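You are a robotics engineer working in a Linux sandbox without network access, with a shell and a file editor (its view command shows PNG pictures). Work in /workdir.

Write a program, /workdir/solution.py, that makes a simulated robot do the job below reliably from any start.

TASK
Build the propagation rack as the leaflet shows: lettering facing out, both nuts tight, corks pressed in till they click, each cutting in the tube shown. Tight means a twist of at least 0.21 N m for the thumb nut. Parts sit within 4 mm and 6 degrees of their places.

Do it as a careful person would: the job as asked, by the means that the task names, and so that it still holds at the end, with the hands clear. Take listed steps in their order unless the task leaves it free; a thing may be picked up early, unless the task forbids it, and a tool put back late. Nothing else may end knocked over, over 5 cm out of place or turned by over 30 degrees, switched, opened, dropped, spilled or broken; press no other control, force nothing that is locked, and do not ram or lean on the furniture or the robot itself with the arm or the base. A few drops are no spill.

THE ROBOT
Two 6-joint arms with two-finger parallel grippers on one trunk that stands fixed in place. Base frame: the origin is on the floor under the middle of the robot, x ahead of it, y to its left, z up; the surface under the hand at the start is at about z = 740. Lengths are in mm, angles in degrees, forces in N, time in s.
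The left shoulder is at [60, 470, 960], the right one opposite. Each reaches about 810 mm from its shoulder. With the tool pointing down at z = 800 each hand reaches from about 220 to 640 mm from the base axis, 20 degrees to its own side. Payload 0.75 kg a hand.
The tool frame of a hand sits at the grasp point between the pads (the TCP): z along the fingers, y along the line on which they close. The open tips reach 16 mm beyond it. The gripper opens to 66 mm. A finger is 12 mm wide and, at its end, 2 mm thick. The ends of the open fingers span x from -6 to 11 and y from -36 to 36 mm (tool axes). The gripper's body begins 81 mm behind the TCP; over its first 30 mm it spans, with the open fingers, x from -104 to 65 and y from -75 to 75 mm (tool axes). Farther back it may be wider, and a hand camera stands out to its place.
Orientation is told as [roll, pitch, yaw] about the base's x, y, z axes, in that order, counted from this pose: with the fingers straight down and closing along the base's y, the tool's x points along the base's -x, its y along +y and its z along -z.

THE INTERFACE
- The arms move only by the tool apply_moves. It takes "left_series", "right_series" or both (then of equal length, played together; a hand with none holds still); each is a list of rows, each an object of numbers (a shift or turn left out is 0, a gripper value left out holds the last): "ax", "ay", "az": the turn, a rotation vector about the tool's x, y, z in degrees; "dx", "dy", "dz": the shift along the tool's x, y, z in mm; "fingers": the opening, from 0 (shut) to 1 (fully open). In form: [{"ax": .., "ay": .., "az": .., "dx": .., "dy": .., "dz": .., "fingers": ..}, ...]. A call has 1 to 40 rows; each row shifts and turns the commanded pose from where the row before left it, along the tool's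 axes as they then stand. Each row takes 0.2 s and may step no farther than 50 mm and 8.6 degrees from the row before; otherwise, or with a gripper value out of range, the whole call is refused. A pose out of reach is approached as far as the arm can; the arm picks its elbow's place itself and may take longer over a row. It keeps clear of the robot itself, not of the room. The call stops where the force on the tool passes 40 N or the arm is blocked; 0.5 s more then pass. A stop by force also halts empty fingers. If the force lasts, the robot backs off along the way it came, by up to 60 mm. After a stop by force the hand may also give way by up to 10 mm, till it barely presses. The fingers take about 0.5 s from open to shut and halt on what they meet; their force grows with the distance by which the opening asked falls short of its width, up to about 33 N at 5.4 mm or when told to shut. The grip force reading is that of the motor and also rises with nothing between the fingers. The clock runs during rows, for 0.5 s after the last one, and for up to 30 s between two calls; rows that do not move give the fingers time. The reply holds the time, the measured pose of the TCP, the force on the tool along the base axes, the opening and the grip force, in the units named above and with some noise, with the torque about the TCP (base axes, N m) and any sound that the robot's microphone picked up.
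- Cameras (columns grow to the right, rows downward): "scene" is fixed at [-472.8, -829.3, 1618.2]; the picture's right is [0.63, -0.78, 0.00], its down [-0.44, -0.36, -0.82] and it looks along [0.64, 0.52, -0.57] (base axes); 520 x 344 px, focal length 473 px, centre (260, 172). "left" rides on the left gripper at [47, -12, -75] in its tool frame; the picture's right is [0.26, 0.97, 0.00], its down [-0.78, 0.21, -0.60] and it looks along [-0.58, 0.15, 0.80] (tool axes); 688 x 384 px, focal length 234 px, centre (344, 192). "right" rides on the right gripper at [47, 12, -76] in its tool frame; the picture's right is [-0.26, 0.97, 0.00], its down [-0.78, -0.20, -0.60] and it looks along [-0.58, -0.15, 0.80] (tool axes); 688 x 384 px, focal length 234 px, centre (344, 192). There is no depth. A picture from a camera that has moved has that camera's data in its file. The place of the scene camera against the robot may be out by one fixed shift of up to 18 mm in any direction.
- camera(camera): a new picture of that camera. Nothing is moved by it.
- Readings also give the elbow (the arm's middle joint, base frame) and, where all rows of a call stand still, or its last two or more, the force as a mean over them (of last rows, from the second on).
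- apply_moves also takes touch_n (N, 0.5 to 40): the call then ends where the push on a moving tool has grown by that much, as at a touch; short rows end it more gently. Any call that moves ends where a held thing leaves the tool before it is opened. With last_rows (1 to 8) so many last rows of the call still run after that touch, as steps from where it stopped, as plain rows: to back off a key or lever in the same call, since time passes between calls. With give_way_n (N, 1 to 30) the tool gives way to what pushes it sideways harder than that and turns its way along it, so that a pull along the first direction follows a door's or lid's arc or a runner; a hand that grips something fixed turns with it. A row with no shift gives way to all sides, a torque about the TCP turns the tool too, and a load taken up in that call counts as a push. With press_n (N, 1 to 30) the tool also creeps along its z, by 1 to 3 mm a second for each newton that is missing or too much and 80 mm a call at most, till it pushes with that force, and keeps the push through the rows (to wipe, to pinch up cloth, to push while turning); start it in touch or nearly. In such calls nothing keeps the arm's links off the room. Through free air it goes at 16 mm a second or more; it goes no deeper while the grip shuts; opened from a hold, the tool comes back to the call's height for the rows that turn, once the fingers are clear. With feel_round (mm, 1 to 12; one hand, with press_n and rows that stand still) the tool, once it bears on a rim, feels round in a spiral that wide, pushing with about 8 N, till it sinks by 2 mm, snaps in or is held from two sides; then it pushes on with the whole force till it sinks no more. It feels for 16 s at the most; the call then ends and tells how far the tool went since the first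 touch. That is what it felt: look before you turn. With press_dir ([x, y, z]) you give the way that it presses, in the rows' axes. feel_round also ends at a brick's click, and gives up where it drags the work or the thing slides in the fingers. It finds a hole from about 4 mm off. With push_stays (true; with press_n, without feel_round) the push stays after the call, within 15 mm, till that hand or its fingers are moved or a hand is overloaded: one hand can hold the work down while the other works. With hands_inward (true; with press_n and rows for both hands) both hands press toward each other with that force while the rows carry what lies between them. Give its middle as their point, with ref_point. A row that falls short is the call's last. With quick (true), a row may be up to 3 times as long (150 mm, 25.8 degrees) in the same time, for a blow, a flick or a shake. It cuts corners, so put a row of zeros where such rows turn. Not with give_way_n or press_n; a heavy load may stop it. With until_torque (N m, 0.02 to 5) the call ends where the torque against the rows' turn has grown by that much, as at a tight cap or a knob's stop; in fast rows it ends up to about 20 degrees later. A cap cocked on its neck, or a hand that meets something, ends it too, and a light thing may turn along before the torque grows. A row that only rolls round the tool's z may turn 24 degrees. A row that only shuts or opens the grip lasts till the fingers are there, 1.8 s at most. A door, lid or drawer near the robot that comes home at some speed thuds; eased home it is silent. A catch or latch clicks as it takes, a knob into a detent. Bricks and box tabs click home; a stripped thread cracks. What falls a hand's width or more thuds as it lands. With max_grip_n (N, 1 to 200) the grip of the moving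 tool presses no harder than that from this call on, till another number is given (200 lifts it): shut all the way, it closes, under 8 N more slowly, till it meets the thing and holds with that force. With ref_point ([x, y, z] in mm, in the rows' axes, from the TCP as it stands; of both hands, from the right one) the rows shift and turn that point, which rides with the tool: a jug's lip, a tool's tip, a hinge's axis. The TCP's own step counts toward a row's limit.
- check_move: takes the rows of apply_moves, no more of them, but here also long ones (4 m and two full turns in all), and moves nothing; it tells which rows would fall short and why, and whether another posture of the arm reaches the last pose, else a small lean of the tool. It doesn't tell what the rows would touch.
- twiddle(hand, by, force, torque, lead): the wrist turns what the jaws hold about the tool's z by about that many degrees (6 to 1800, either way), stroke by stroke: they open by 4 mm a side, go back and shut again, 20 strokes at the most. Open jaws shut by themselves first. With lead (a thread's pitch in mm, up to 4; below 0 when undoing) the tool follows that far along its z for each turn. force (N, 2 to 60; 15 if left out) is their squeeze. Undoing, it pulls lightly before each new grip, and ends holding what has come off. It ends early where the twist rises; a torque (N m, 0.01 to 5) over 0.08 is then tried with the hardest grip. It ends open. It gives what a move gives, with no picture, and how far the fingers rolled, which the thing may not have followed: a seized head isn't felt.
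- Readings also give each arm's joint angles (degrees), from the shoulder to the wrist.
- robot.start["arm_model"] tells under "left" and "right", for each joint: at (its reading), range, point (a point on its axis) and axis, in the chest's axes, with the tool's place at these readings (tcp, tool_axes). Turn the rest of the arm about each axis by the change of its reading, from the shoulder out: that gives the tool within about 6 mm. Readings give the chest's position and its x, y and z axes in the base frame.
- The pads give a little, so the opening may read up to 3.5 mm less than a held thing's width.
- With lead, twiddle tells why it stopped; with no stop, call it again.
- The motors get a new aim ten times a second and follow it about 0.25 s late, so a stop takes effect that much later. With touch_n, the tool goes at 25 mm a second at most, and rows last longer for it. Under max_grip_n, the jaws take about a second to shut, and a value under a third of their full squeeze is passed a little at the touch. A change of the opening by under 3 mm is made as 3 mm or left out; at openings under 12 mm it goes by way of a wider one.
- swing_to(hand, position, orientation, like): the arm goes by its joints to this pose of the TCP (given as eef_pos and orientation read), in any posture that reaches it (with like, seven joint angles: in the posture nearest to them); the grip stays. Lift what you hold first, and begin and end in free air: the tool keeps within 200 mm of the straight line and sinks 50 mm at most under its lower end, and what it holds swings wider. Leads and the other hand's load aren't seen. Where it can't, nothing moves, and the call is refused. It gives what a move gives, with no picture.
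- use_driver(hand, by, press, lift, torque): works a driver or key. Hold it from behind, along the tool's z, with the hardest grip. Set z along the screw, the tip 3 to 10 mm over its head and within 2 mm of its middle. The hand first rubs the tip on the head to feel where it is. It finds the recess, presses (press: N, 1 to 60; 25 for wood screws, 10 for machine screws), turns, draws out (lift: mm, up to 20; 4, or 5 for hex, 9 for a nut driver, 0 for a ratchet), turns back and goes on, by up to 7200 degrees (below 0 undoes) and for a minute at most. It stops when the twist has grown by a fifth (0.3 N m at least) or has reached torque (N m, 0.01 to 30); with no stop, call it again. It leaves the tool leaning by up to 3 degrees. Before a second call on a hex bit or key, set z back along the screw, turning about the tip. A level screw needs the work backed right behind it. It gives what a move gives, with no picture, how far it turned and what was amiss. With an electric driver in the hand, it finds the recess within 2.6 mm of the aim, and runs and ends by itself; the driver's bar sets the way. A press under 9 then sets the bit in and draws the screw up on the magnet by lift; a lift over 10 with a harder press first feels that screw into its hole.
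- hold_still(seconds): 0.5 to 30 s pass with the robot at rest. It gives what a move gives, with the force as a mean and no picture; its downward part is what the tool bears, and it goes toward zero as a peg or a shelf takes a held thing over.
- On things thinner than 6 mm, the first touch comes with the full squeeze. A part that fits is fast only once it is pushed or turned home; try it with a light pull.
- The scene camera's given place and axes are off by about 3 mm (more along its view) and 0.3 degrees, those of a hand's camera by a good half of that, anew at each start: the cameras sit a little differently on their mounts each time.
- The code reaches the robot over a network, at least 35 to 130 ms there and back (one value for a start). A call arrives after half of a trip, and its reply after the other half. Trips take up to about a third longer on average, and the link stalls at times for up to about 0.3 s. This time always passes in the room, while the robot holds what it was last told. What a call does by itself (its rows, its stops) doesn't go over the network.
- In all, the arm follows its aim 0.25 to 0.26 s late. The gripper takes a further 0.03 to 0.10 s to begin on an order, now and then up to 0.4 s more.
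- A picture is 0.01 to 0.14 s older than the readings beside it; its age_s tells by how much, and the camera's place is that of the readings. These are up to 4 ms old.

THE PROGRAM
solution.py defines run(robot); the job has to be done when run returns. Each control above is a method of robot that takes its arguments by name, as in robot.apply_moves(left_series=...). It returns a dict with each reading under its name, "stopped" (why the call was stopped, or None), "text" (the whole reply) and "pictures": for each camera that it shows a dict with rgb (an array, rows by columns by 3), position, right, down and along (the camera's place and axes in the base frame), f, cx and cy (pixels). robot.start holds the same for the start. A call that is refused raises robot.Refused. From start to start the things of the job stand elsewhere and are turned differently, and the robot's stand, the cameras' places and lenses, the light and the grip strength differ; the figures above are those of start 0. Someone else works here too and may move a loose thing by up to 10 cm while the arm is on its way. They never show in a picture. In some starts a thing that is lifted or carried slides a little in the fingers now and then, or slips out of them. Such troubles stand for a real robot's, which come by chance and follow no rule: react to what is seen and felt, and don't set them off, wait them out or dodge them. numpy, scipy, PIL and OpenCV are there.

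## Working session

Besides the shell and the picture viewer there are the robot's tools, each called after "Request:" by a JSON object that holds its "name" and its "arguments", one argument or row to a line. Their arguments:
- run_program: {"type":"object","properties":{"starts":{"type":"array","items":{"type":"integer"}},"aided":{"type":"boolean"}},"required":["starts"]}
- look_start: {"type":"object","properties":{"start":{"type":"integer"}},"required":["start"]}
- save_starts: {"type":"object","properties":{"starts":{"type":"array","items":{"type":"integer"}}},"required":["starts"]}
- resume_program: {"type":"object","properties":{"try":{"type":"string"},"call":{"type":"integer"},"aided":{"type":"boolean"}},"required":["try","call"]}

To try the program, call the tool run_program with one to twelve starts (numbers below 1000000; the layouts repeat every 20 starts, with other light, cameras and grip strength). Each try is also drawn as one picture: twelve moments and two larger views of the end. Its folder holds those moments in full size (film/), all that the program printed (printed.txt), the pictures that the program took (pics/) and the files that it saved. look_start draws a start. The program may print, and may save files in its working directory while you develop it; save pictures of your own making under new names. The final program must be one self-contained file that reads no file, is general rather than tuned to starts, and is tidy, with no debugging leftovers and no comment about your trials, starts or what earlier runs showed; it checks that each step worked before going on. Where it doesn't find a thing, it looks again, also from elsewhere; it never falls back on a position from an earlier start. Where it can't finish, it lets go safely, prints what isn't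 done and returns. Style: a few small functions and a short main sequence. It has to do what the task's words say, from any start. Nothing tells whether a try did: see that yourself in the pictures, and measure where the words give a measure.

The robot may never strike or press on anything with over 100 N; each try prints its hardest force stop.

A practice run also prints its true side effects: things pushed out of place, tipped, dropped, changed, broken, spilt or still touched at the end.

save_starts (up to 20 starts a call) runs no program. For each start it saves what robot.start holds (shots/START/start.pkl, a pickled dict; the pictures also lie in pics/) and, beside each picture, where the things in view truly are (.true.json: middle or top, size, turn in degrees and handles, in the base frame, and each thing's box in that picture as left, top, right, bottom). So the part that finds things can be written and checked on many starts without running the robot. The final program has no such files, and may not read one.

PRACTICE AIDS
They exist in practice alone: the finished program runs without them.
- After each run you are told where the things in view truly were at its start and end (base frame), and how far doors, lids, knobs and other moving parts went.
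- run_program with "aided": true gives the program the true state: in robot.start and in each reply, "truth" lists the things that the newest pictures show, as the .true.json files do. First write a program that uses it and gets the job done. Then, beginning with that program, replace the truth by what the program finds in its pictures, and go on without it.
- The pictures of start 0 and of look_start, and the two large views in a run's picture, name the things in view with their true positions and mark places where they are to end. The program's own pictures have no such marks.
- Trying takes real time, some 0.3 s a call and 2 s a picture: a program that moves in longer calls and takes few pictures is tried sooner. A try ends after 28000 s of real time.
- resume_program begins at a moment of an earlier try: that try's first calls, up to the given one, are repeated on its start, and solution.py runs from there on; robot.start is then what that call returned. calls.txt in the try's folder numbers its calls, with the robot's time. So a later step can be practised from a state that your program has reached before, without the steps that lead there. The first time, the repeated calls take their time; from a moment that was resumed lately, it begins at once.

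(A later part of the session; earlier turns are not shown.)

```bash
cd /workdir; cat src/55_survey.py src/56_all.py src/60_plan.py
```

```text
# ---------------------------------------------------------------- the first look round

ROUND_TRIP = [(300, 330, 985, 0, 0, 0), (400, 400, 985, -90, 10, 0), (420, 330, 1000, 0, 22, -15), (400, 220, 985, -80, 15, 10),
              (500, 280, 1020, -160, 5, 0), (440, 100, 1020, -170, 0, -15), (380, 60, 1000, -80, 25, 0),
              (330, -20, 985, -30, 12, 15), (420, 80, 1000, -10, 25, 0), (310, 130, 985, 0, 8, -12), (380, 60, 985, 75, 12, 0),
              (400, 200, 985, 70, 8, 15)]     # x, y, z, yaw, lean and roll of the left hand; the right one mirrors them


def look_round(world):
    """Takes pictures from all round the table, with one arm after the other."""
    shots = []
    for arm, side in zip(world.arms, (1, -1)):
        park(world, arm.other)
        for x, y, z, yaw, lean, roll in ROUND_TRIP:
            arm.travel(arm.solve(pointing((x, side * y, z), side * yaw, lean, side * roll), 4))
            shots.append(Shot(arm))
        balance_white(arm, shots)
    park(world, world.arms[1])
    return shots


def leaflet_pose(features):
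    """The leaflet leans back by 30 degrees and holds most of the features above the table."""
    features = features[(features[:, 2] > TABLE + 30) & (norm(features[:, :2], axis=1) < 1000)]
    poses = spin(2, np.arange(-135, -45, 0.5)) @ spin(0, 60)
    depths = np.sort(features @ poses[:, :3, 2].T, 0).T
    counts = np.array([np.searchsorted(row, row + 5) - np.arange(len(row)) for row in depths])
    best, first = np.unravel_index(counts.argmax(), counts.shape)
    local = put(inv(poses[best]), features)
    local = local[abs(local[:, 2] - depths[best, first] - 2.5) < 3]
    local = local[abs(local[:, 0] - np.median(local[:, 0])) < 300]
    pose = poses[best] @ shift(np.percentile(local[:, 0], [0.5, 99.5]).mean(), 0, np.median(local[:, 2]))
    return pose @ shift(y=(TABLE - pose[2, 3]) / pose[2, 1])


def level(world, shots):
    """The calibration leaves the height and the slope of the table open; the things that lie flat tell them."""
    flat = [thing for thing in world.but() if thing.shape in LIES_FLAT]
    feet = np.vstack([put(thing.pose, ring(25, LIES_FLAT[thing.shape][0] - LIES_FLAT[thing.shape][1], 4)) for thing in flat])
    middle = feet.mean(0)
    up = np.linalg.svd(feet - middle)[2][2]
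    change = shift(*middle[:2], TABLE) @ inv(frame(middle, up * np.sign(up[2])))
    for arm in world.arms:
        arm.errors[0] = step_between(arm.shoulder, change @ arm.shoulder @ nudge(arm.errors[0]))
    for thing in world.but(world.things[0]):
        thing.pose = change @ thing.pose
    for shot in shots:
        shot.locate()


# ---------------------------------------------------------------- finding everything

HOLDERS = {PARTS_TRAY: {PLATE: [shift(0, -80, 9)], UPRIGHT: [shift(x, 80, 24.5) for x in (-50, 50)],
                        STOPPER: [shift(x, -30, 19) for x in (-81, -27, 27, 81)]},
           PLANT_TRAY: {TUBE: [shift(x, -60, 9) for x in SLOTS], CUTTING: [shift(x, 18, 7.3) @ spin(0, -3) for x in SLOTS]}}
LEAVES = {"green cutting": GREEN, "pink cutting": PINK, "white cutting": WHITE, "purple cutting": PURPLE}    # from left to right


def missing(world, shape=None):
    return [thing for thing in world.things if thing.pose is None and shape in (None, thing.shape)]


def look_in_holders(world, shots):
    for tray in world.but():
        for shape, offsets in HOLDERS.get(tray.shape, {}).items():
            for pose in tray.pose @ np.array(offsets):
                if missing(world, shape) and not overlaps(world, shape, pose):
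                    thing = missing(world, shape)[0]
                    fit = best_fit(world, thing, [pose], shots)
                    if fit.margin > CLEARLY / 5:
                        thing.pose, thing.margin = fit.pose, fit.margin + CLEARLY


def tell_leaves_apart(world):
    """Deals the places of the loose cuttings out among them by the colours of their leaves."""
    cuttings = [thing for thing in world.but(*world.rack) if thing.shape is CUTTING and not thing.arm]
    suits = [[other.colours[cutting.name] for other in cuttings] for cutting in cuttings]
    note("leaves", np.array(suits))
    dealt = [(cuttings[i].pose, cuttings[i].colours, cuttings[i].margin) for i in linear_sum_assignment(suits, True)[1]]
    for cutting, found in zip(cuttings, dealt):
        cutting.pose, cutting.colours, cutting.margin = found


def read_plate(plate, shots):
    """Turns the plate's pose so that the lettering is in the upper half of its -y face, by the best view of a face."""
    band = corners(np.linspace(-30, 30, 40), [-2.5], (27, 29, 31))
    views = [(unit(put(pose, band[0]) - shot.eye) @ pose[:3, 1] / norm(put(pose, band[0]) - shot.eye), shot, pose)
             for pose in plate.pose @ spin(2, np.array([0, 180])) for shot in shots
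             if shot.inside(shot.pixels(put(pose, band)), 30).all() and not hidden(shot.blockers, shot.eye, put(pose, band)).any()]
    size, shot, pose = max(views, key=lambda view: view[0], default=(0, None, None))
    if size < 0.0007:
        return
    upper, middle, lower = [shot.colours(put(pose, band - [0, 0, down])).mean() / shot.white for down in (0, 10.5, 16)]
    note("lettering", size, np.array([upper, middle, lower]))
    if upper > 0.33:
        plate.pose = pose
    elif min(middle, lower) > 0.3:
        plate.pose = pose @ shift(z=42) @ spin(1, 180)
    else:
        plate.pose = pose @ spin(2, 180)


def find_missing(world, shots, area=TABLE_AREA, top=70):
    """Looks in these pictures for all things whose places are not known; gives those that it found."""
    sought = missing(world)
    for shape in (RAIL, BASE, PARTS_TRAY, PLANT_TRAY, None, UPRIGHT, NUT, STOPPER, CUTTING, PLATE, TUBE):
        if shape is None:
            look_in_holders(world, shots)
        elif missing(world, shape):
            search(world, missing(world, shape), shots, area, top)
    return identify(world, [thing for thing in sought if thing.pose is not None], shots)


def identify(world, found, shots):
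    """Reads the lettering and the leaves' colours of the things just found; the base takes the rack along."""
    for thing in found:
        if thing.shape is BASE:
            for part in world.rack[1:]:
                part.pose = thing.pose @ inv(thing.last) @ part.pose
            thing.last = thing.pose
        if thing.shape is PLATE:
            read_plate(thing, shots)
        if thing.shape is CUTTING:
            thing.colours = {name: votes(shots, tone, put(thing.pose, LEAF)[None]).mean() for name, tone in LEAVES.items()}
    if any(thing.shape is CUTTING for thing in found) and not missing(world, CUTTING):
        tell_leaves_apart(world)
    return found


def look_at(world, place, count, distance):
    """Pictures of a place from above and from several sides, by the arms that hold nothing."""
    shots = []
    for arm in sorted(world.arms, key=lambda arm: norm(arm.shoulder[:2, 3] - place[:2])):
        if not arm.held and len(shots) < count:
            if not arm.other.held:
                park(world, arm.other)
            arm.open_to(OPENING)
            for _ in range(count - len(shots)):
                shots += view(world, arm, place + ring(30, 0), [shot.eye for shot in shots], None, distance, 50)
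    return shots


def look_closer(world, thing):
    """Finds a thing anew from near where it was last seen; its place is unknown if it does not show clearly."""
    place, thing.last = thing.points().mean(0), thing.pose
    shots = look_at(world, place, 4, 215)
    thing.pose = None
    fit = best_fit(world, thing, variants(world, thing, thing.last, shots) if thing.shape is CUTTING else [thing.last], shots)
    if fit.margin < CLEARLY * 0.8 and shots:
        reach = 130 + np.ptp(thing.shape.skin, axis=0).max() / 2
        for found in find_missing(world, shots, place[:2] + [[-reach], [reach]], 130):
            if found.margin < CLEARLY / 3:
                found.pose = None
    if thing.pose is None and fit.margin > CLEARLY / 3 and not overlaps(world, thing.shape, fit.pose):
        thing.pose, thing.margin = fit.pose, fit.margin
        identify(world, [thing], shots)
    snap("closer_" + thing.name, shots, world.but(), place, 110)


def find_all(world, found):
    """Makes sure of the things just found from afar, and looks all over the table for those still missing."""
    for rounds_left in (2, 1, 0):
        doubtful = [thing.pose for thing in found if thing.margin < CLEARLY * 0.6 or thing.shape is CUTTING and tilt(thing.pose) > 20]
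        for pose in doubtful:
            look_closer(world, next(thing for thing in world.things if thing.pose is pose))
        if not missing(world):
            return
        if rounds_left:
            found = find_missing(world, [shot for y, x in itertools.product(range(450, -601, -210), (280, 520))
                                         for shot in look_at(world, np.array([x, y, TABLE]), 2, 290)], top=110)
    raise Hopeless("the %s is nowhere to be seen" % missing(world)[0].name)
# ---------------------------------------------------------------- choosing grips

BACK_OFF, LIFT, SLACK = 50, 50, 14     # before a grip and after it; how much wider than the thing the fingers open


class Grips:
    """The ways to hold a shape: the tool's pose in its frame, the width between the pads, and a cost."""

    def __init__(self, shape, turns, force):
        self.shape, self.turns, self.force = shape, spin(2, np.array(turns)), force
        self.poses, self.widths, self.costs = np.zeros((0, 4, 4)), np.zeros(0), np.zeros(0)

    def add(self, at, width, cost, depths, leans=range(-90, 91, 15), sides=(0, 180), lean_cost=0.5):
        """Grips on the point `at`: the pads close along y of that frame, the fingers lean from its -z."""
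        for side, lean, depth in itertools.product(sides, leans, depths):
            pose = at @ spin(2, side) @ spin(1, 180 - lean) @ shift(-2, 0, -depth)
            spheres = carried(pose, np.vstack([hand_balls(width + 4), hand_balls(width + SLACK)]))
            if (distances(self.shape.solids, spheres[:, :3]).min(1) > spheres[:, 3] - 0.5).all():
                self.poses, self.widths = np.concatenate([self.poses, [pose]]), np.r_[self.widths, width]
                self.costs = np.r_[self.costs, cost + lean_cost * (lean / 45) ** 2 + 0.12 * (depth - depths[0])]
        return self


ROUND, ALL_ROUND = range(0, 360, 15), range(-180, 180, 15)
GRIPS = {grips.shape: grips for grips in (
    Grips(PLATE, [0], 200).add(shift(0, 0, 32), 5, 0, [7]).add(shift(-27, 0, 31), 5, .5, [7]).add(shift(27, 0, 31), 5, .5, [7])
    .add(shift(-25, 0, 21) @ spin(0, 90), 42, 2, [11, 14], ALL_ROUND, lean_cost=0)
    .add(shift(25, 0, 21) @ spin(0, 90), 42, 2, [11, 14], ALL_ROUND, lean_cost=0),
    Grips(UPRIGHT, [0, 180], 200).add(shift(z=48), 44, 0, [6, 11], range(-120, 121, 15), [0])
    .add(shift(z=48), 16, .2, [6], sides=[90]).add(shift(z=14), 44, 1, [6, 11], ALL_ROUND, [0], 0)
    .add(shift(z=12), 16, 1, [6], ALL_ROUND, [90], 0),
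    Grips(RAIL, [0, 180], 200).add(shift(z=7), 44, 0, [11, 12.5, 14], range(-60, 61, 10), [0], 1),
    Grips(NUT, ROUND, 200).add(shift(z=11.5), 30, 0, [9, 11, 13], range(-90, 91, 10), [0], 2),
    Grips(STOPPER, ROUND, 20).add(shift(z=6), 30, 0, [9, 12], sides=[0], lean_cost=1)
    .add(shift(z=-5), 22, 2, [13], range(105, 256, 15), [0], 0),
    Grips(TUBE, ROUND, 20).add(shift(z=101), 25, 0, [9], sides=[0]).add(shift(z=55), 25, 1, [5], range(-120, 121, 15), [0], 0),
    Grips(CUTTING, [0], 8).add(shift(z=156), 6.4, 0, [8, 12, 14.5], range(-105, 106, 15), range(0, 360, 10), 0.3)
    .add(shift(z=105), 6.4, 1, [8, 12, 14.5], range(-135, 136, 15), ROUND, 0))}


def rate(arm, tools, widths, lift, things):
    """What it costs to come to these tool poses with open fingers, to shut them and to rise again."""
    ways = np.array([tools, shift(z=5) @ tools, tools @ shift(z=-18), tools @ shift(z=-BACK_OFF),
                     shift(z=lift / 2) @ tools, shift(z=lift) @ tools])
    q = arm.solve(ways)
    cost = strain(q).max(0) + (tilt(tools @ spin(0, 180)) / 90) ** 2 * 0.5
    for width in np.unique(widths):
        some = np.isfinite(cost) & (widths == width)
        for way, (least, weight) in enumerate([(-1, 1), (1, 4), (2, 3), (7, 2), (2, 2), (6, 2)]):
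            if some.any():
                gap = gaps(arm.body(q[way, some], min(width + SLACK * (way > 0), OPENING), load=False), things)
                cost[some] += np.where(gap > least, weight * ramp(gap, 1, -1) if least < 0 else weight / np.maximum(gap, 1), np.inf)
                some &= np.isfinite(cost)
    return cost


def rate_grips(world, arm, thing, pose, lift):
    """For each grip on a thing at this pose: its cost, and the pose turned as suits that grip best."""
    grips = GRIPS[thing.shape]
    poses = pose @ grips.turns
    tools = (poses[:, None] @ grips.poses).reshape(-1, 4, 4)
    cost = rate(arm, tools, np.tile(grips.widths, len(poses)), lift, world.but(thing)).reshape(len(poses), -1)
    return cost.min(0), poses[cost.argmin(0)]


RESTS = {NUT: [shift(z=0)], STOPPER: [shift(z=10.3)], RAIL: [shift()],
         UPRIGHT: [shift(z=8) @ spin(1, 90) @ shift(z=-30), shift(z=15)]}     # how a thing may be put down on the table


def stopovers(shape, in_air, count):
    """Random poses that both arms may reach, in the air or on the table."""
    poses = spin(2, RANDOM.uniform(0, 360, count))
    if not in_air:
        poses = poses @ RANDOM.choice(RESTS[shape], count) @ RANDOM.choice(GRIPS[shape].turns, count)
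        poses[:, :3, 3] += RANDOM.uniform([230, -200, TABLE], [460, 200, TABLE], (count, 3))
        return poses
    if shape is not TUBE:
        poses = poses @ spin(0, np.degrees(np.arccos(RANDOM.uniform(-1, 1, count)))) @ spin(2, RANDOM.uniform(0, 360, count))
    poses[:, :3, 3] = RANDOM.uniform([280, -90, 860], [430, 90, 1000], (count, 3))
    return poses @ shift(*-shape.skin.mean(0))


class Hold:
    """A way for an arm to hold a thing."""

    def __init__(self, arm, tool, width, cost):
        self.arm, self.tool, self.width, self.cost = arm, tool, width, cost      # the tool's pose in the thing's frame


def holds_at(world, thing, pose, lift):
    """The best Hold for each arm and grip, or None, on a thing at this pose."""
    grips, holds = GRIPS[thing.shape], []
    for arm in world.arms:
        costs, poses = rate_grips(world, arm, thing, pose, lift)
        holds += [Hold(arm, inv(pose) @ turned @ tool, width, cost + own / 2) if np.isfinite(cost) else None
                  for cost, turned, tool, width, own in zip(costs, poses, grips.poses, grips.widths, grips.costs)]
    return holds


def drawn(holds, count, turns):
    """Random picks of these holds, the cheaper ones more often, each turned at random about the thing's axis."""
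    chance = np.exp(-np.array([hold.cost for hold in holds]) / 2)
    return [Hold(hold.arm, turn @ hold.tool, hold.width, hold.cost)
            for hold, turn in zip(RANDOM.choice(holds, count, p=chance / chance.sum()), RANDOM.choice(turns, count))]


def crowding(bodies):
    """What it costs that two hands come so near in a handover; each body is given at its grip and drawn back."""
    gap = min(ball_gaps(bodies[0], bodies[1][0]).min(), ball_gaps(bodies[1], bodies[0][0]).min())
    return 25 / gap if gap > 9 else np.inf


def relay(world, thing, firsts, seconds, in_air):
    """The best stopover where the thing can change from one of the first holds to one of the second:
    its cost, the first hold, the thing's pose there and the second hold."""
    things, back = world.but(thing), np.array([shift(z=-z) for z in (0, 20, BACK_OFF)])
    pairs = list(zip(drawn(firsts, 700, [shift()]), drawn(seconds, 700, GRIPS[thing.shape].turns)))
    costs = np.array([first.cost + second.cost for first, second in pairs])
    if in_air:
        costs += [crowding([carried(hold.tool @ back, hand_balls(hold.width + SLACK)) for hold in pair]) for pair in pairs]
    best, count = (np.inf, None, None, None), 25000
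    if np.isinf(costs).all():
        return best
    picks, poses = RANDOM.choice(np.flatnonzero(np.isfinite(costs)), count), stopovers(thing.shape, in_air, count)
    tools = poses @ np.array([[hold.tool for hold in side] for side in zip(*pairs)])[:, picks]
    widths = np.array([[hold.width for hold in side] for side in zip(*pairs)])[:, picks]
    rough = costs[picks] + sum(strain(hold.arm.solve(tool)) for hold, tool in zip(pairs[0], tools))
    rough[put(tools, HAND_BALLS[:, :3])[..., 2].min((0, 2)) < TABLE + 22] = np.inf
    top = np.argsort(rough)[:min(500, np.isfinite(rough).sum())]
    if not len(top):
        return best
    room = [gaps(carried(shift(z=up) @ poses[top], thing.shape.balls()), things) for up in (10, 40)]
    cost = costs[picks[top]] + np.where((room[0] > (29 if in_air else 9)) & (room[1] > 20), 0, np.inf)
    for hold, tool, width in zip(pairs[0], tools, widths):
        cost += rate(hold.arm, tool[top], width[top], 0 if in_air else LIFT, things)
    for i, total in sorted(zip(top, cost), key=lambda way: way[1])[:60]:
        if total < best[0] and (not in_air or np.isfinite(crowding([
                hold.arm.body(hold.arm.solve(poses[i] @ hold.tool @ back), hold.width + SLACK, load=False) for hold in pairs[picks[i]]]))):
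            best = total, pairs[picks[i]][0], poses[i], pairs[picks[i]][1]
    return best


def best_relay(world, thing, firsts, seconds):
    ways = [(np.inf, None, None, None)]
    for giver, taker, in_air in itertools.product(world.arms, world.arms, (False, True)):
        sides = [[hold for hold in holds if hold and hold.arm is arm] for arm, holds in ((giver, firsts), (taker, seconds))]
        if all(sides) and (giver is not taker if in_air else thing.shape in RESTS):
            ways.append(relay(world, thing, *sides, in_air))
    return min(ways, key=lambda way: way[0])


def goal_for_hold(world, thing, goal, lift):
    """The goal, turned as suits the hand that holds the thing, and the cost of that."""
    poses = goal @ GRIPS[thing.shape].turns
    cost = rate(thing.arm, poses @ inv(thing.grip), np.full(len(poses), thing.width), lift, world.but(thing))
    return poses[cost.argmin()], cost.min()


def plan(world, thing, goal, lift):
    """How to get a thing to its goal: the first hold and, if it has to change, the stopover and second hold."""
    if thing.arm:
        firsts = [Hold(thing.arm, inv(thing.grip), thing.width, 0)]
        cost, first = goal_for_hold(world, thing, goal, lift)[1] / 4, firsts[0]
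    if not thing.arm or cost > 6:
        lasts = holds_at(world, thing, goal, lift)
    if not thing.arm:
        firsts = holds_at(world, thing, thing.pose, LIFT)
        cost, first = min(((a.cost + b.cost, a) for a, b in zip(firsts, lasts) if a and b),
                          key=lambda way: way[0], default=(np.inf, None))
    other = best_relay(world, thing, firsts, lasts) if cost > 6 else (np.inf,)
    if min(cost, other[0]) == np.inf and any(lasts):
        grips = GRIPS[thing.shape]
        other = best_relay(world, thing, firsts, [Hold(arm, *grip) for arm in world.arms if any(hold and hold.arm is arm.other for hold in lasts)
                                                  for grip in zip(grips.poses, grips.widths, grips.costs)])
        note("  two relays")
    note("  plan", thing.name, cost, other[0])
    if min(cost, other[0]) == np.inf:
        raise Trouble("no grip brings the %s to its place" % thing.name)
    return (first, None, None) if cost < other[0] + 1 else other[1:]
```

```bash
cd /workdir; cat src/70_handle.py src/80_build.py src/85_nuts.py src/86_corks.py src/90_main.py
```

```text
# ---------------------------------------------------------------- taking and putting

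class Lost(Trouble):
    """A thing is not where it was thought to be."""

    def __init__(self, thing):
        super().__init__("the %s is not where it was" % thing.name)
        self.thing = thing


def confirm(world, thing, shots):
    """Corrects a thing's pose from new pictures, of which the last one has to show it."""
    expected, tries = thing.pose, []
    plumb = [(squared(expected, thing.shape), 0.8)] if thing.shape in (NUT, STOPPER) and 2 < tilt(expected) < 20 else []
    for thing.pose, loose in plumb + [(expected, 0.8), (expected, 2.0)]:
        match = fit_together(world, shots[-1].arm, [([thing], *play_of(thing.shape, thing.pose, loose))], shots)[0]
        tries.append((min(match, evidence(world, thing, shots[-1:]) + 0.1), thing.pose))
        if tries[-1][0] > CLEARLY:
            break
    match, thing.pose = max(tries, key=lambda found: found[0])
    if match < 0:
        snap("lost_" + thing.name, shots, world.but(), thing.points().mean(0), 70)
        thing.pose = expected
        raise Lost(thing)


def holding(arm, width):
    return max(width - 5, 1.2) < arm.width < width + 3


def check_hold(thing):
    if not holding(thing.arm, thing.width):
        raise Lost(thing)


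def take(world, thing, hold):
    """Takes a thing from where it rests, or from the other hand."""
    arm, giver = hold.arm, thing.arm
    if not giver:
        park(world, arm.other)
    arm.open_to(OPENING)
    ready = thing.pose @ hold.tool @ shift(z=-BACK_OFF)
    shots = view(world, arm, thing.points(), [(ready @ arm.mount)[:3, 3]])
    arm.open_to(min(hold.width + SLACK, OPENING))
    go(world, arm, ready)
    shots.append(Shot(arm))
    confirm(world, thing, shots)
    tool = thing.pose @ hold.tool
    note("take", thing.name, arm.side, "lean", tilt(tool @ spin(0, 180)), "width", hold.width)
    snap("take_" + thing.name, shots, world.but(), put(tool, [0, 0, 10]), 45)
    Approach(arm, tool, tool[:3, 2]).through(32, 20, 10, 4, 0)
    arm.shut(GRIPS[thing.shape].force)
    miss = step_between(tool, arm.tool())
    note("  shut", miss, arm.width)
    if not holding(arm, hold.width):
        back_off(arm, hold.width)
        raise Lost(thing)
    if giver:
        let_go(thing)
    thing.arm, thing.width, thing.grip, arm.held = arm, hold.width, shift(-miss[0], 0, -miss[2]) @ inv(hold.tool), thing
    if giver:
        park(world, giver)
    else:
        arm.glide(shift(z=LIFT) @ arm.tool(), 5)
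    check_hold(thing)


def back_off(arm, width):
    arm.open_to(width + SLACK)
    arm.glide(arm.tool() @ shift(z=-BACK_OFF))


def let_go(thing, rest=None):
    arm, thing.rest = thing.arm, thing.pose if rest is None else rest
    thing.arm = arm.held = None
    back_off(arm, thing.width)


def see_in_hand(world, thing, shots, plays=()):
    """Measures how the thing sits between the fingers, along with these plays; gives their matches."""
    check_hold(thing)
    pads = thing.arm.tool() @ shift(2, 0, 8)
    plays = [*plays, ([thing], pads, [1.5, 1, 1.5, .7, 2, .7])]
    matches = fit_together(world, thing.arm, plays, shots)
    if matches[-1] < CLEARLY:
        slid = Fit(thing.shape, thing.pose, shots, [4, 1, 4, 1, 8, 1], world.but(thing), pads)
        note("  slid?", slid.step, slid.match)
        if slid.match - ENOUGH[thing.shape] > matches[-1] + 0.05:
            thing.pose = slid.pose
            matches = fit_together(world, thing.arm, plays, shots)
    return matches


def put_down(world, thing, pose):
    arm = thing.arm
    go(world, arm, shift(z=30) @ pose @ inv(thing.grip))
    see_in_hand(world, thing, [Shot(arm)])
    Approach(arm, pose @ inv(thing.grip), -Z).through(16, 8, 3, -2)
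    note("  down", step_between(pose, thing.pose))
    let_go(thing)


def lay_aside(world, thing):
    """Puts a thing down on a free spot of the table, the same way up as it is held."""
    poses = spin(2, RANDOM.uniform(0, 360, 600)) @ shift(*-thing.points().mean(0)) @ thing.pose
    poses[:, :3, 3] += RANDOM.uniform([220, -500, 0], [600, 500, 0], (600, 3))
    poses[:, 2, 3] += TABLE + 1 - put(poses[0], thing.shape.skin)[:, 2].min()
    cost = rate(thing.arm, poses @ inv(thing.grip), np.full(600, thing.width), LIFT, world.but(thing))
    room = gaps(carried(poses + shift(z=12) - shift(), thing.shape.balls()), world.but(thing))
    put_down(world, thing, poses[(cost + 99 * (room < 10)).argmin()])


def fetch(world, thing, goal, lift):
    """Gets the thing into a hand that can bring it to the goal."""
    for _ in range(4):
        first, stop, second = plan(world, thing, goal, lift)
        if not thing.arm:
            take(world, thing, first)
        if second is None:
            return
        if put(stop, thing.shape.skin)[:, 2].min() < TABLE + 5:
            put_down(world, thing, stop)
        else:
            go(world, thing.arm, stop @ first.tool)
            check_hold(thing)
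            take(world, thing, second)
    raise Trouble("no grip brings the %s to its place" % thing.name)
# ---------------------------------------------------------------- putting the parts in their places

ABOVE = 20     # a part is lined up this far above its hole


class Seat:
    """The place of a part: its hosts, its offset on the first of them, and how far above that it enters holes."""

    def __init__(self, part, base, hosts, offset, entries):
        self.part, self.base, self.hosts, self.offset, self.entries = part, base, hosts, offset, entries
        self.clicks = 0

    def goal(self):
        if self.part.shape is RAIL:
            a, b = [put(upright.pose, [0, 0, 60]) for upright in self.hosts]
            return frame((a + b) / 2, Z, b - a)
        return frame(put(self.hosts[0].pose, self.offset), Z, self.base.pose[:3, 0])

    def plays(self, rack, loose=1.0):
        """What may have moved since it was last seen: the rack as a whole, and a host on it."""
        rail = [part for part in rack if part.shape is RAIL]
        return [(rack, rack[0].pose, [1.5, 1.5, 1, .15, .15, .5])] + [
            ([host], host.pose, loose * np.array([.5, .5, .3, .4, .4, .5 * (host.shape is UPRIGHT) + .1]))
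            for host in rail + self.hosts if host is not rack[0]]

    def miss(self):
        """How the part's pose differs from the goal."""
        steps = [step_between(goal, self.part.pose) for goal in self.goal() @ GRIPS[self.part.shape].turns]
        return min(steps, key=lambda step: abs(step[5]))

    def filled(self):
        """Whether the part is in its place; a nut moves down its stud, and a cutting leans in its tube."""
        shifts, turns = {NUT: ((6, 6, 10), (10, 10, 180)), CUTTING: ((13, 13, 8), (9, 9, 25)), TUBE: ((4, 4, 4), (5, 5, 180)),
                         STOPPER: ((4, 4, 4), (8, 8, 180))}.get(self.part.shape, ((3.5, 3.5, 3.5), (5, 5, 5)))
        return self.part.pose is not None and (abs(self.miss()) < shifts + turns).all()


def see_on_rack(world, seat, arm, shots, loose=1.0):
    """Corrects the poses of the rack and of a part on it."""
    part = seat.part
    own = ((part.pose @ shift(z=118), [.7, .7, 1, 2.5, 2.5, 3]) if part.shape is CUTTING
           else (part.pose, [.5 * loose, .5 * loose, .7, .5 * loose, .5 * loose, .5]))
    match = fit_together(world, arm, seat.plays(world.rack, loose) + [([part], *own)], shots)[-1]
    note("  on rack", part.name, seat.miss())
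    if match < 0 or not seat.filled():
        snap("amiss_" + part.name, shots, world.but(), part.points().mean(0), 60)
        raise Lost(part)


def line_up(world, seat):
    """Holds the part over its place and measures both with both cameras; gives the goal."""
    part, arm, height = seat.part, seat.part.arm, seat.entries[0] + ABOVE
    goal = goal_for_hold(world, part, seat.goal(), height)[0]
    turn, tip = inv(seat.goal()) @ goal, part.shape.skin[:, 2].min()
    way = np.array([shift(z=up) @ goal @ inv(part.grip) for up in (height, height / 2, 0)])
    go(world, arm, way[0])
    shots = []
    for x in STUDS if part.shape is RAIL else [0]:
        points = put(goal, np.vstack([ring(10, tip + height + up, 6, x) for up in (-ABOVE, 5)]))
        shots += view(world, arm.other, points, [arm.camera(arm.q)[:3, 3]], np.vstack(arm.body(arm.reach(way), OPENING)))
    shots.append(Shot(arm))
    matches = see_in_hand(world, part, shots, seat.plays(world.rack))
    if max(matches[:-1]) < CLEARLY / 2:
        raise Lost(world.rack[0])
    snap("up_" + part.name, shots, world.but(), points.mean(0), 40)
    return seat.goal() @ turn


def grope(way, depth, patience):
    """Goes down to this distance from the goal with a light touch, feeling about where the part catches."""
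    lowest, stalls = way.left(), 0
    while lowest > depth and stalls < (patience if lowest > 2.5 else 2):
        way.step(lowest - 4 - stalls / 2, 0.5 if stalls else 0.25, True, 0.2 * stalls)
        lowest, stalls = (way.left(), 0) if way.left() < lowest - 1.2 else (lowest, stalls + 1)
    note("  worked", way.left(), stalls)
    return way.left()


def insert(world, seat, goal):
    """Lowers the part into its holes; tells whether it got down."""
    part = seat.part
    tip, breadth = put(part.grip, [0, 0, part.shape.skin[:, 2].min()]), max(np.ptp(part.shape.skin[:, 0]) / 2, 15)
    way = Approach(part.arm, goal @ inv(part.grip), -Z, tip, breadth)
    for entry in seat.entries:
        way.through(*np.arange(way.left() - 12, entry + 26, -12), entry + 19, entry + 13, entry + 8, entry + 5, entry + 2.5)
        if part.shape is NUT:
            return start_thread(world, way, part)
        if grope(way, entry - 11 if entry > 30 else -1, 14) > entry - 4:
            return False
    return way.left() < 4.5


def install(world, seat):
    """Fetches the part, puts it in its place and looks whether it stays there."""
    part, height = seat.part, seat.entries[0] + ABOVE
    fetch(world, part, seat.goal(), height)
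    arm, seat.clicks = part.arm, world.clicks()
    goal = line_up(world, seat)
    if not insert(world, seat, goal):
        snap("stuck_" + part.name, [Shot(arm.other), Shot(arm)], world.but(), put(goal, [0, 0, seat.entries[0]]), 45)
        arm.glide(shift(z=height - (part.pose - goal)[2, 3]) @ arm.tool(), 5)
        raise Trouble("the %s does not go in" % part.name)
    world.rack.append(part)
    let_go(part, seat.goal() @ spin(2, heading(inv(seat.goal())[:3, :3] @ part.pose[:3, 0])))
    shots = [Shot(arm.other), Shot(arm)]
    see_on_rack(world, seat, arm, shots)
    snap("seated_" + part.name, shots, world.but(), put(part.pose, [0, 0, part.shape.skin[:, 2].min() + seat.entries[0]]), 45)
# ---------------------------------------------------------------- tightening a nut

PITCH, ARC_STEP = 1.0, 4
TIGHT = 0.24     # N m of twist on top of what a freely running nut takes


def arcs(world, arm, nut, tool):
    """The stretches of a clockwise way round the nut, begun at this tool pose, that the arm can follow."""
    axis = frame(nut.pose[:3, 3], Z)
    tools = axis @ spin(2, -np.arange(0, 720, ARC_STEP)) @ inv(axis) @ tool
    q = arm.solve(tools, -4) + 0 * arm.solve(shift(z=ABOVE) @ tools)
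    good = np.isfinite(q[:, 0]) & (abs(np.diff(q[:, 5], prepend=q[0, 5])) < 30)
    if good.any():
        good[good] = gaps(arm.body(q[good], 44, load=False), world.but(nut)) > 2
    return [tools[stretch] for stretch in ndimage.find_objects(ndimage.label(good)[0])]


def best_arc(world, arms, nut):
    """The arm and its longest stroke for which the hand leans least."""
    head, found = frame(put(nut.pose, [0, 0, 11.5]), Z), []
    for lean in (0, 12, -12, 20, -20, 28, -28, 36, -36):
        found += [(arm, tools) for arm in arms for tools in arcs(world, arm, nut, head @ spin(1, 180 - lean) @ shift(-1, 0, -11))]
        best = max(found, key=lambda way: len(way[1]) - 3 * np.nanmean(strain(way[0].solve(way[1]))), default=None)
        if best and len(best[1]) * ARC_STEP > 110 - abs(lean):
            return best
    raise Trouble("there is no room to turn the nut")


def turn_along(way, tools, start, end):
    """Follows a part of the arc; gives the twist that the wrist then bears."""
    arm = way.arm
    stops = np.linspace(start, end, int(np.ceil((end - start) / 1.5)) + 1).round().astype(int)[1:]
    path = [way.aim_for(tools[i], tools[max(i - 5, 0)]) for i in stops]
    reply = arm.move(arm.rows_along(path) + [{}])
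    twist = np.dot(reply[arm.side + "_torque"], arm.read_pose[:3, 2]) / arm.tool()[2, 2]
    note("    turn", end, twist, arm.width, arm.tool()[:3, 3] - tools[end][:3, 3])
    return twist


def start_thread(world, way, nut):
    """Sets the nut on the tip of its stud and gives it a first turn; tells whether it sits there."""
    if not -2.5 < grope(way, 0.3, 4) < 2.5:
        return False
    start = shift(z=-2) @ way.goal
    for tools in arcs(world, nut.arm, nut, start)[:1]:
        if np.allclose(tools[0], start):
            turn_along(way, tools, 0, min(len(tools) - 1, 40))
    return True


def stroke(way, tools, twists, free):
    """Turns the nut along the arc, the more gently the more it resists; tells whether it is tight."""
    at = 0
    while at < len(tools) - 1 and way.arm.width > 27.3:
        rises = np.array(twists[-5:] or [0]) - np.median(twists[:12] or [0])
        if rises[-2:].mean() > TIGHT or rises.min() > TIGHT - 0.07:
            return True
        count = 20 if free else 1 if rises[-1] > 0.09 else 4
        start, at = at, min(at + count, len(tools) - 1)
        twists.append(turn_along(way, tools, start, at))
    return False


def tighten(world, seat):
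    nut, twists = seat.part, []
    arm = best_arc(world, world.arms, nut)[0]
    park(world, arm.other)
    arm.open_to(30 + SLACK)
    for _ in range(50):
        go(world, arm, shift(z=ABOVE) @ best_arc(world, [arm], nut)[1][0])
        see_on_rack(world, seat, arm, [Shot(arm)], 0.3)
        tools, height = best_arc(world, [arm], nut)[1], put(inv(seat.hosts[0].pose), nut.pose[:3, 3])[2] - 72
        way = Approach(arm, tools[0], -Z, (0, 0, 11))
        way.through(12, 6, 2, 0)
        arm.shut(200)
        note("stroke", len(tools) * ARC_STEP, "lean", tilt(tools[0] @ spin(0, 180)), "height", height, arm.width)
        if not 26 < arm.width < 32:
            back_off(arm, 30)
            raise Lost(nut)
        tight = stroke(way, tools, twists, height > 3.2 * PITCH)
        arm.open_to(30 + SLACK)
        arm.glide(shift(z=ABOVE) @ arm.tool())
        nut.pose = shift(z=-PITCH * len(tools) * ARC_STEP / 360 * (height > 0)) @ nut.pose
        if tight:
            return
    raise Trouble("the nut does not get tight")
# ---------------------------------------------------------------- pressing a cork home

TIPS_APART = 19


def press_home(world, seat):
    """Presses on the cork's head with both fingertips till it clicks."""
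    cork = seat.part
    tips = np.array([spin(2, yaw) @ spin(1, 180 - lean) @ shift(-6 if lean else -2, 0, -17)
                     for yaw in ROUND for lean in (0, 10, 20, 30, 40)])
    tools = shift(*put(cork.pose, [0, 0, 12])) @ tips
    costs = [rate(arm, tools, np.full(len(tips), TIPS_APART - SLACK), ABOVE, world.but(cork)) + tilt(tips @ spin(0, 180)) / 15
             for arm in world.arms]
    side, best = np.unravel_index(np.argmin(costs), np.shape(costs))
    arm = world.arms[side]
    go(world, arm, shift(z=30) @ tools[best])
    arm.open_to(OPENING)
    see_on_rack(world, seat, arm, [Shot(arm)])
    arm.open_to(TIPS_APART)
    tool = shift(*put(cork.pose, [0, 0, 12])) @ tips[best]
    way = Approach(arm, tool, -Z, (2, 0, 17))
    way.through(18, 11, 6, 3, 0)
    way.push(35, lambda: world.clicks() > seat.clicks)
    arm.glide(shift(z=30) @ tool)
    if world.clicks() == seat.clicks:
        raise Trouble("the cork does not click")
# ---------------------------------------------------------------- the job

PARTS = [("base", BASE, 1), ("parts tray", PARTS_TRAY, 1), ("plant tray", PLANT_TRAY, 1), ("name plate", PLATE, 1),
         ("upright", UPRIGHT, 2), ("rail", RAIL, 1), ("thumb nut", NUT, 2), ("tube", TUBE, 4), ("cork", STOPPER, 4),
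         *[(name, CUTTING, 1) for name in LEAVES]]


def survey(world):
    """Calibrates the arms and finds every thing."""
    shots = look_round(world)
    world.add("leaflet", LEAFLET, leaflet_pose(calibrate(world.arms, shots)))
    for name, shape, count in PARTS:
        for _ in range(count):
            world.add(name, shape)
    world.rack = world.of(BASE)
    found = find_missing(world, shots)
    level(world, shots)
    find_all(world, found)
    note("FOUND", "".join("\n   %s %s %.0f %.2f" % (t.name, t.points().mean(0).round(), tilt(t.pose), t.margin) for t in world.things[2:]))


def steps_of_leaflet(world):
    """All seats, in the leaflet's order.  Within a step, the arm that brings the parts begins at its far end."""
    base, plate, rail = world.of(BASE) + world.of(PLATE) + world.of(RAIL)
    way = -1 if base.pose[1, 0] > 0 else 1      # through the base's holes from the robot's left to its right
    uprights, nuts, tubes, corks = [sorted(world.of(shape), key=lambda part: -part.pose[1, 3]) for shape in (UPRIGHT, NUT, TUBE, STOPPER)]
    return ([Seat(plate, base, [base], (0, -36, -16), [16])]
            + [Seat(upright, base, [base], (x, 12, 0), [15]) for upright, x in zip(uprights, STUDS[::way])][::-1]
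            + [Seat(rail, base, uprights, None, [22])]
            + [Seat(nut, base, [upright], (0, 0, 78), [4]) for nut, upright in zip(nuts, uprights)]
            + [Seat(tube, base, [base], (x, 12, -15), [87, 15]) for tube, x in zip(tubes, SOCKETS[::way])]
            + [Seat(cork, base, [tube], (0, 0, 111), [10.3]) for cork, tube in zip(corks, tubes)][::-1]
            + [Seat(cutting, base, [cork], (0, 0, -111), [123, 12]) for cutting, cork in zip(world.of(CUTTING)[::way], corks)])


def next_seat(world, to_do):
    """Within a step the order is free: a part that is hard to get at waits till the others have made room."""
    step, costs = [seat for seat in to_do if seat.part.shape is to_do[0].part.shape], []
    for seat in step:
        costs.append(min([hold.cost for hold in holds_at(world, seat.part, seat.part.pose, LIFT) if hold], default=np.inf))
        if costs[-1] < 4:
            break
    return step[np.argmin(costs)]


def get_clear(world):
    """After trouble: notes what has fallen from a hand, and draws both hands back from whatever they are near."""
    fallen = []
    for arm in world.arms:
        thing = arm.held
        if thing and not holding(arm, thing.width):
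            thing.rest, thing.arm, arm.held = shift(z=TABLE - thing.points()[:, 2].min()) @ thing.pose, None, None
            fallen.append(thing)
        if room_for(arm, arm.q, world.but(*fallen)) < 4:
            if not arm.held:
                arm.open_to(arm.width + SLACK / 2)
            arm.glide((shift(z=30) @ arm.tool() if arm.held else arm.tool() @ shift(z=-30)), 4)
    return fallen


def recover(world, seat, trouble):
    """Finds again what was moved or dropped."""
    lost = get_clear(world)
    if isinstance(trouble, Lost) and not trouble.thing.arm:
        lost.append(trouble.thing)
    for thing in set(lost):
        if thing.pose is not None:
            look_closer(world, thing)
    find_all(world, [])
    if seat.part in world.rack and not seat.filled():
        world.rack.remove(seat.part)


def build(world, seat):
    """Does one step, and tries again after trouble."""
    trouble = None
    for _ in range(12):
        try:
            if trouble:
                recover(world, seat, trouble)
            if seat.part not in world.rack:
                install(world, seat)
            if seat.part.shape is NUT:
                tighten(world, seat)
            if seat.part.shape is STOPPER and world.clicks() == seat.clicks:
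                press_home(world, seat)
            return
        except (Trouble, world.robot.Refused) as error:
            trouble = error
            note("TROUBLE", seat.part.name, trouble)
    raise trouble


def clear_hands(world):
    """Lays down what a hand still holds and parks both arms."""
    get_clear(world)
    for arm in world.arms:
        if arm.held:
            lay_aside(world, arm.held)
    for arm in world.arms:
        park(world, arm)


def run(robot):
    world, to_do = World(robot), None
    try:
        survey(world)
        to_do = steps_of_leaflet(world)
        while to_do:
            seat = next_seat(world, to_do)
            note("STEP", seat.part.name, keep(world, to_do))
            build(world, seat)
            to_do.remove(seat)
    except (Trouble, Hopeless, robot.Refused) as trouble:
        print("Stopped, as %s. Not done: %s." % (trouble, ", ".join(seat.part.name for seat in to_do) if to_do else "all steps"))
    try:
        clear_hands(world)
    except (Trouble, robot.Refused) as trouble:
        print("The hands are not clear: %s." % trouble)
```

```bash
cd /workdir; cat dev/t_j.py; cat dev/t_rec.py; cat dev/rec.py; cat dev/res.sh; cat dev/tr.sh; cat dev/o.sh; ls -la /tmp/J.pkl; ls runs | tail -12; df -h /workdir | tail -1
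```

```text
from off import *
def series(run):
    L=pickle.load(open(run+'/rec.pkl','rb')); st=L[0][2]; out={'left':[],'right':[]}
    def P(p,o): return nudge(np.r_[p,Rotation.from_euler('xyz',o,degrees=True).as_rotvec(degrees=True)])@spin(1,180)
    for side in out:
        sh=inv(shift(*st['chest position'])@shift(*st['arm_model'][side]['point'][1])); aim=None; q=joint_angles(sh@P(st[side+'_eef_pos'],st[side+'_orientation']))
        for i,(n,k,r) in enumerate(L):
            if not isinstance(r,dict) or side+'_eef_pos' not in r: continue
            q0,a0=q,aim; q=joint_angles(sh@P(r[side+'_eef_pos'],r[side+'_orientation'])); rows=k.get(side+'_series') if n=='apply_moves' else None
            if n=='swing_to' and k['hand']==side: aim=P(k['position'],k['orientation']); a0=None
            if rows and aim is not None:
                for x in rows: aim=aim@nudge([x.get(c,0) for c in('dx','dy','dz','ax','ay','az')])
                if r['stopped']: aim=None
            if aim is not None and a0 is not None:
                out[side].append(np.r_[i,r['time'],len(rows or []),r[side+'_gripper_width'],joint_angles(sh@a0),joint_angles(sh@aim),q0,q,r[side+'_contact_force'],r[side+'_torque']])
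    return {s:np.array(v) for s,v in out.items()}
if __name__=='__main__':
    D={os.path.basename(r):series(r) for r in sorted(glob.glob('../runs/03[34]_*'))}; pickle.dump(D,open('/tmp/J.pkl','wb'))
    import matplotlib; matplotlib.use('Agg'); import matplotlib.pyplot as plt
    f,ax=plt.subplots(4,5,figsize=(20,13))
    for row,(run,side) in enumerate([('034_start116','left'),('034_start114','right'),('034_start109','right'),('034_start109','left')]):
        d=D[run][side]; d=d[d[:,2]>0]; a0,a,q0,q=d[:,4:10],d[:,10:16],d[:,16:22],d[:,22:28]; sag=np.array([lead(x,np.zeros(6)) for x in q]); reach=-sag[:,1]/1.39
        for j in range(5):
            y=(a-q-sag)[:,j]; ax[row,j].scatter(np.arcsinh((q-q0)[:,j]/.2),y,s=5,c=reach,vmin=.4,vmax=1,cmap='jet'); ax[row,j].set_title(run[4:]+side+str(j)); ax[row,j].grid(); ax[row,j].set_ylim(np.array([-1,1])*[1,2,1.5,1,1][j])
    plt.tight_layout(); plt.savefig('../v/a.png',dpi=90)
import sys,pickle,numpy as np
sys.path.insert(0,'/workdir/dev'); from sol import *
np.set_printoptions(precision=2,suppress=True,linewidth=200)
L=pickle.load(open('/workdir/runs/%s/rec.pkl'%sys.argv[1],'rb')); a,b=int(sys.argv[2]),int(sys.argv[3]); side=sys.argv[4]
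for i in range(a,b):
    n,k,r=L[i]
    if not isinstance(r,dict) or side+'_eef_pos' not in r: print(i,n); continue
    rows=k.get(side+'_series')
    print(i,n,len(rows) if rows else '-',np.array([sum(x.get(c,0) for x in rows) for c in('dx','dy','dz')]) if rows else '', 't',r['time'],np.array(r[side+'_eef_pos']),np.array(r[side+'_joint angles']),np.array(r[side+'_contact_force']),r['stopped'])
import pickle,time as _time,traceback,os,sys
np.set_printoptions(precision=2,suppress=True,linewidth=190)
cv2.setNumThreads(1)
def say(*a):
    with open('out.txt','a') as f: print(*a,file=f)
class Recorder:
    def __init__(s,robot):
        s._r=robot; s.start=robot.start; s.Refused=robot.Refused; s.log=[('start',{},s.slim(robot.start))]; s.calls=0
    def slim(s,r):
        return {k:({c:{a:b for a,b in p.items() if a!='rgb'} for c,p in v.items()} if k=='pictures' else v) for k,v in r.items()}
    def __getattr__(s,name):
        f=getattr(s._r,name)
        def call(**k):
            s.calls+=1
            try: r=f(**k)
            except s.Refused as e:
                s.log.append((name,k,str(e))); say('REFUSED',name,str(e)[:300]); raise
            s.log.append((name,k,s.slim(r))); return r
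        return call
def recorded(run):
    def outer(robot):
        global REC
        REC=Recorder(robot); t=_time.process_time()
        try: run(REC)
        except BaseException:
            say(traceback.format_exc()); print(traceback.format_exc()[-600:])
        finally:
            say('cpu',round(_time.process_time()-t,1),'calls',REC.calls); pickle.dump(REC.log,open('rec.pkl','wb'))
    return outer
def overlay(shot,things,at,mm,px=330):
    r=min(mm*shot.f/norm(at-shot.eye)*1.2,340); s=px/2/r; x,y=shot.pixels(at)
    M=np.array([[s,0,px/2-s*x],[0,s,px/2-s*y]]); im=cv2.warpAffine(shot.rgb[:,:,::-1].copy(),M,(px,px),flags=cv2.INTER_CUBIC)
    im=(255*(im/max(np.percentile(im,99),1)).clip(0,1)**.65).astype('u1')
    for t in things:
        p=t.pose_in(shot); c=edge_clues(t.shape,p,p,shot,in_sight([o for o in things if o is not t],shot,t.shape),3)
        if c:
            for u,a in zip(c[4],c[5]):
                u=M@np.r_[u,1]; a=a[::-1]*[1,-1]*2
                if abs(u).max()<999: cv2.line(im,tuple(((u-a)*16).astype(int)),tuple(((u+a)*16).astype(int)),(255,255,0) if t.arm else (255,0,255),1,cv2.LINE_AA,4)
    return im[::-1,::-1]
SNAPS=[0]
def snap(tag,shots,things,at,mm=40):
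    SNAPS[0]+=1; os.makedirs('snap',exist_ok=True)
    cv2.imwrite('snap/%03d_%s.png'%(SNAPS[0],tag.replace(' ','_')),np.hstack([overlay(s,things,at,mm) for s in shots]))
import re
def txt(r): return '| '+' '.join(l for l in r['text'].split('\n') if not re.match(r'(left|right|chest|time)',l))[:330]+' t%.0f'%r['time']+''.join(' F%s'%np.array(r[k]) for k in r if 'mean force' in k)
def note(*a): say(*[np.round(x,2) if isinstance(x,(float,np.floating)) else txt(x) if isinstance(x,dict) else x for x in a])
SHAPES={k:v for k,v in globals().items() if isinstance(v,Shape)}
def keep(W,todo):
    name={v:k for k,v in SHAPES.items()}; I=W.things.index; tag=19-len(todo); t=[r['time'] for n,k,r in REC.log if isinstance(r,dict) and 'time' in r][-1]
    pickle.dump(dict(things=[(t.name,name[t.shape],t.rest,t.arm and t.arm.side,t.grip,t.width,t.margin,t.colours) for t in W.things],rack=[I(t) for t in W.rack],
        seats=[(I(s.part),I(s.base),[I(h) for h in s.hosts],s.offset,s.entries) for s in todo],
        arms=[(a.errors,a.cast,a.mount,a.aim,a.sure_of_aim,a.shoulder) for a in W.arms]),open('state_%s.pkl'%tag,'wb'))
    return 'state %d call %d t %.0f'%(tag,REC.calls+CALL0[0],t)
CALL0=[0]
def restore(robot,blob):
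    import base64
    S=pickle.loads(base64.b64decode(blob)); robot.start=dict(robot.start); robot.start.setdefault('pictures',{})
    for s in('left','right'): robot.start['pictures'].setdefault(s,dict(position=[0,0,0],along=[0,0,1],right=[1,0,0]))
    robot.start.setdefault('arm_model',{s:{'point':[0,[0,0,0]]} for s in('left','right')})
    W=World(robot); W.things=T=[]
    for a,v in zip(W.arms,S['arms']): a.errors,a.cast,a.mount,a.aim,a.sure_of_aim,a.shoulder=v; a.read(robot.start)
    for n,sh,rest,side,grip,width,margin,colours in S['things']:
        t=W.add(n,SHAPES[sh],rest); t.grip,t.width,t.margin,t.colours=grip,width,margin,colours
        if side: t.arm=W.arms[side=='right']; t.arm.held=t
    W.rack=[T[i] for i in S['rack']]
    return W,[Seat(T[p],T[b],[T[h] for h in hs],o,e) for p,b,hs,o,e in S['seats']]
#!/bin/bash
# res.sh RUN STATE [STEPS]: builds a resume from that state; prints the call number
cd /workdir; R=$(ls -d runs/$1*); C=$(grep -a "^STEP.* state $2 call" $R/out.txt | sed 's/.* call \([0-9]*\).*/\1/')
python3 dev/blob.py $R/state_$2.pkl; echo "CALL=$C; STEPS=${3:-99}" >> dev/x_blob.py; python3 dev/build.py dev/x_blob.py dev/x_res.py; echo $R call $C
#!/bin/bash
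# tr.sh RUN : steps and troubles, compact
for d in /workdir/runs/$1*; do echo "== $(basename $d) $(tail -1 $d/out.txt)"; grep -a "^STEP\|^TROUBLE\|^REFUSED\|Error" $d/out.txt | sed 's/^STEP \(.*\) state \([0-9]*\) call \([0-9]*\).*/[\2 \1@\3]/; s/^TROUBLE [a-z]* \(plate \|nut \|cutting \)\?the /!/; s/; the commanded.*//; s/stopped in row [0-9]* ([a-z ]*): //; s/is not where it was/lost/; s/thumb //g; s/ cutting//g; s/name //g' | cut -c1-90 | uniq -c | awk '{n=$1; $1=""; printf "%s%s", $0, (n>1?" x"n:"")} END{print ""}'; done
#!/bin/bash
# o.sh run : condensed log
grep -v "^     \|^    stop\|together\|~~~" /workdir/runs/$1/out.txt | awk '/^    turn/{t=t" "$3; n++; next} n{if(!/^stroke/) print "   turns",substr(t,length(t)-40); n=0; t=""} /^stroke/{s++; sl=$0; next} s{print "  ",s,"strokes, last",sl; s=0} /^   push/{l=$0; next} l{print l; l=""} {print}' | cut -c1-${2:-250}
-rw-r--r-- 1 agent agent 5542932 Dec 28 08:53 /tmp/J.pkl
033_start21
033_start23
034_start101
034_start102
034_start104
034_start105
034_start108
034_start109
034_start111
034_start114
034_start116
034_start119
/dev/vda        252G  3.7G   78G   5% /
```

```bash
cd /workdir; dev/tr.sh 034 | cut -c1-220 | head -120
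```

```text
== 034_start101 cpu 63.9 calls 798
 [1 plate@91] [2 upright@132] [3 upright@197] [4 rail@249] [5 nut@305] [6 nut@513] !nut lost x12
== 034_start102 cpu 100.9 calls 988
 [1 plate@91] [2 upright@137] [3 upright@186] [4 rail@231] [5 nut@273] [6 nut@597] !nut lost x8 [7 tube@962] !right arm finds no clear way x12
== 034_start104 cpu 69.6 calls 893
 [1 plate@110] [2 upright@153] [3 upright@218] [4 rail@284] [5 nut@360] [6 nut@545] !nut lost x12
== 034_start105 cpu 49.4 calls 264

== 034_start108 cpu 77.3 calls 833
 [1 plate@117] [2 upright@168] [3 upright@232] [4 rail@272] [5 nut@316] !left arm was stopped: the held thing left the tool [6 nut@544] !nut lost x12
== 034_start109 cpu 123.2 calls 1811
 [1 plate@91] [2 upright@132] [3 upright@196] [4 rail@279] !rail does not go in [5 nut@417] [6 nut@625] [7 tube@992] !base lost [8 tube@1052] !base lost x2 [9 tube@1144] [10 tube@1195] [11 cork@1247] [12 cork@1312] [13 c
== 034_start111 cpu 59.8 calls 859
 [1 plate@90] [2 upright@148] [3 upright@217] [4 rail@255] !rail lost [5 nut@320] [6 nut@582] !nut lost x12
== 034_start114 cpu 68.1 calls 815
 [1 plate@90] [2 upright@129] [3 upright@192] [4 rail@232] [5 nut@276] [6 nut@475] !nut does not go in !nut lost
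== 034_start116 cpu 61.0 calls 753
 [1 plate@77] [2 upright@118] [3 upright@193] [4 rail@233] [5 nut@279] !left arm was stopped: the force on the tool passed its limit at 40 N (the readings are fr x2 !nut lost
== 034_start119 cpu 64.4 calls 1057
 [1 plate@77] [2 upright@119] [3 upright@187] [4 rail@247] [5 nut@293] !nut lost [6 nut@517] !nut lost x3 !right arm cannot reach there !nut lost !right arm was stopped: the force on the tool passed its limit at 40 N (th
```

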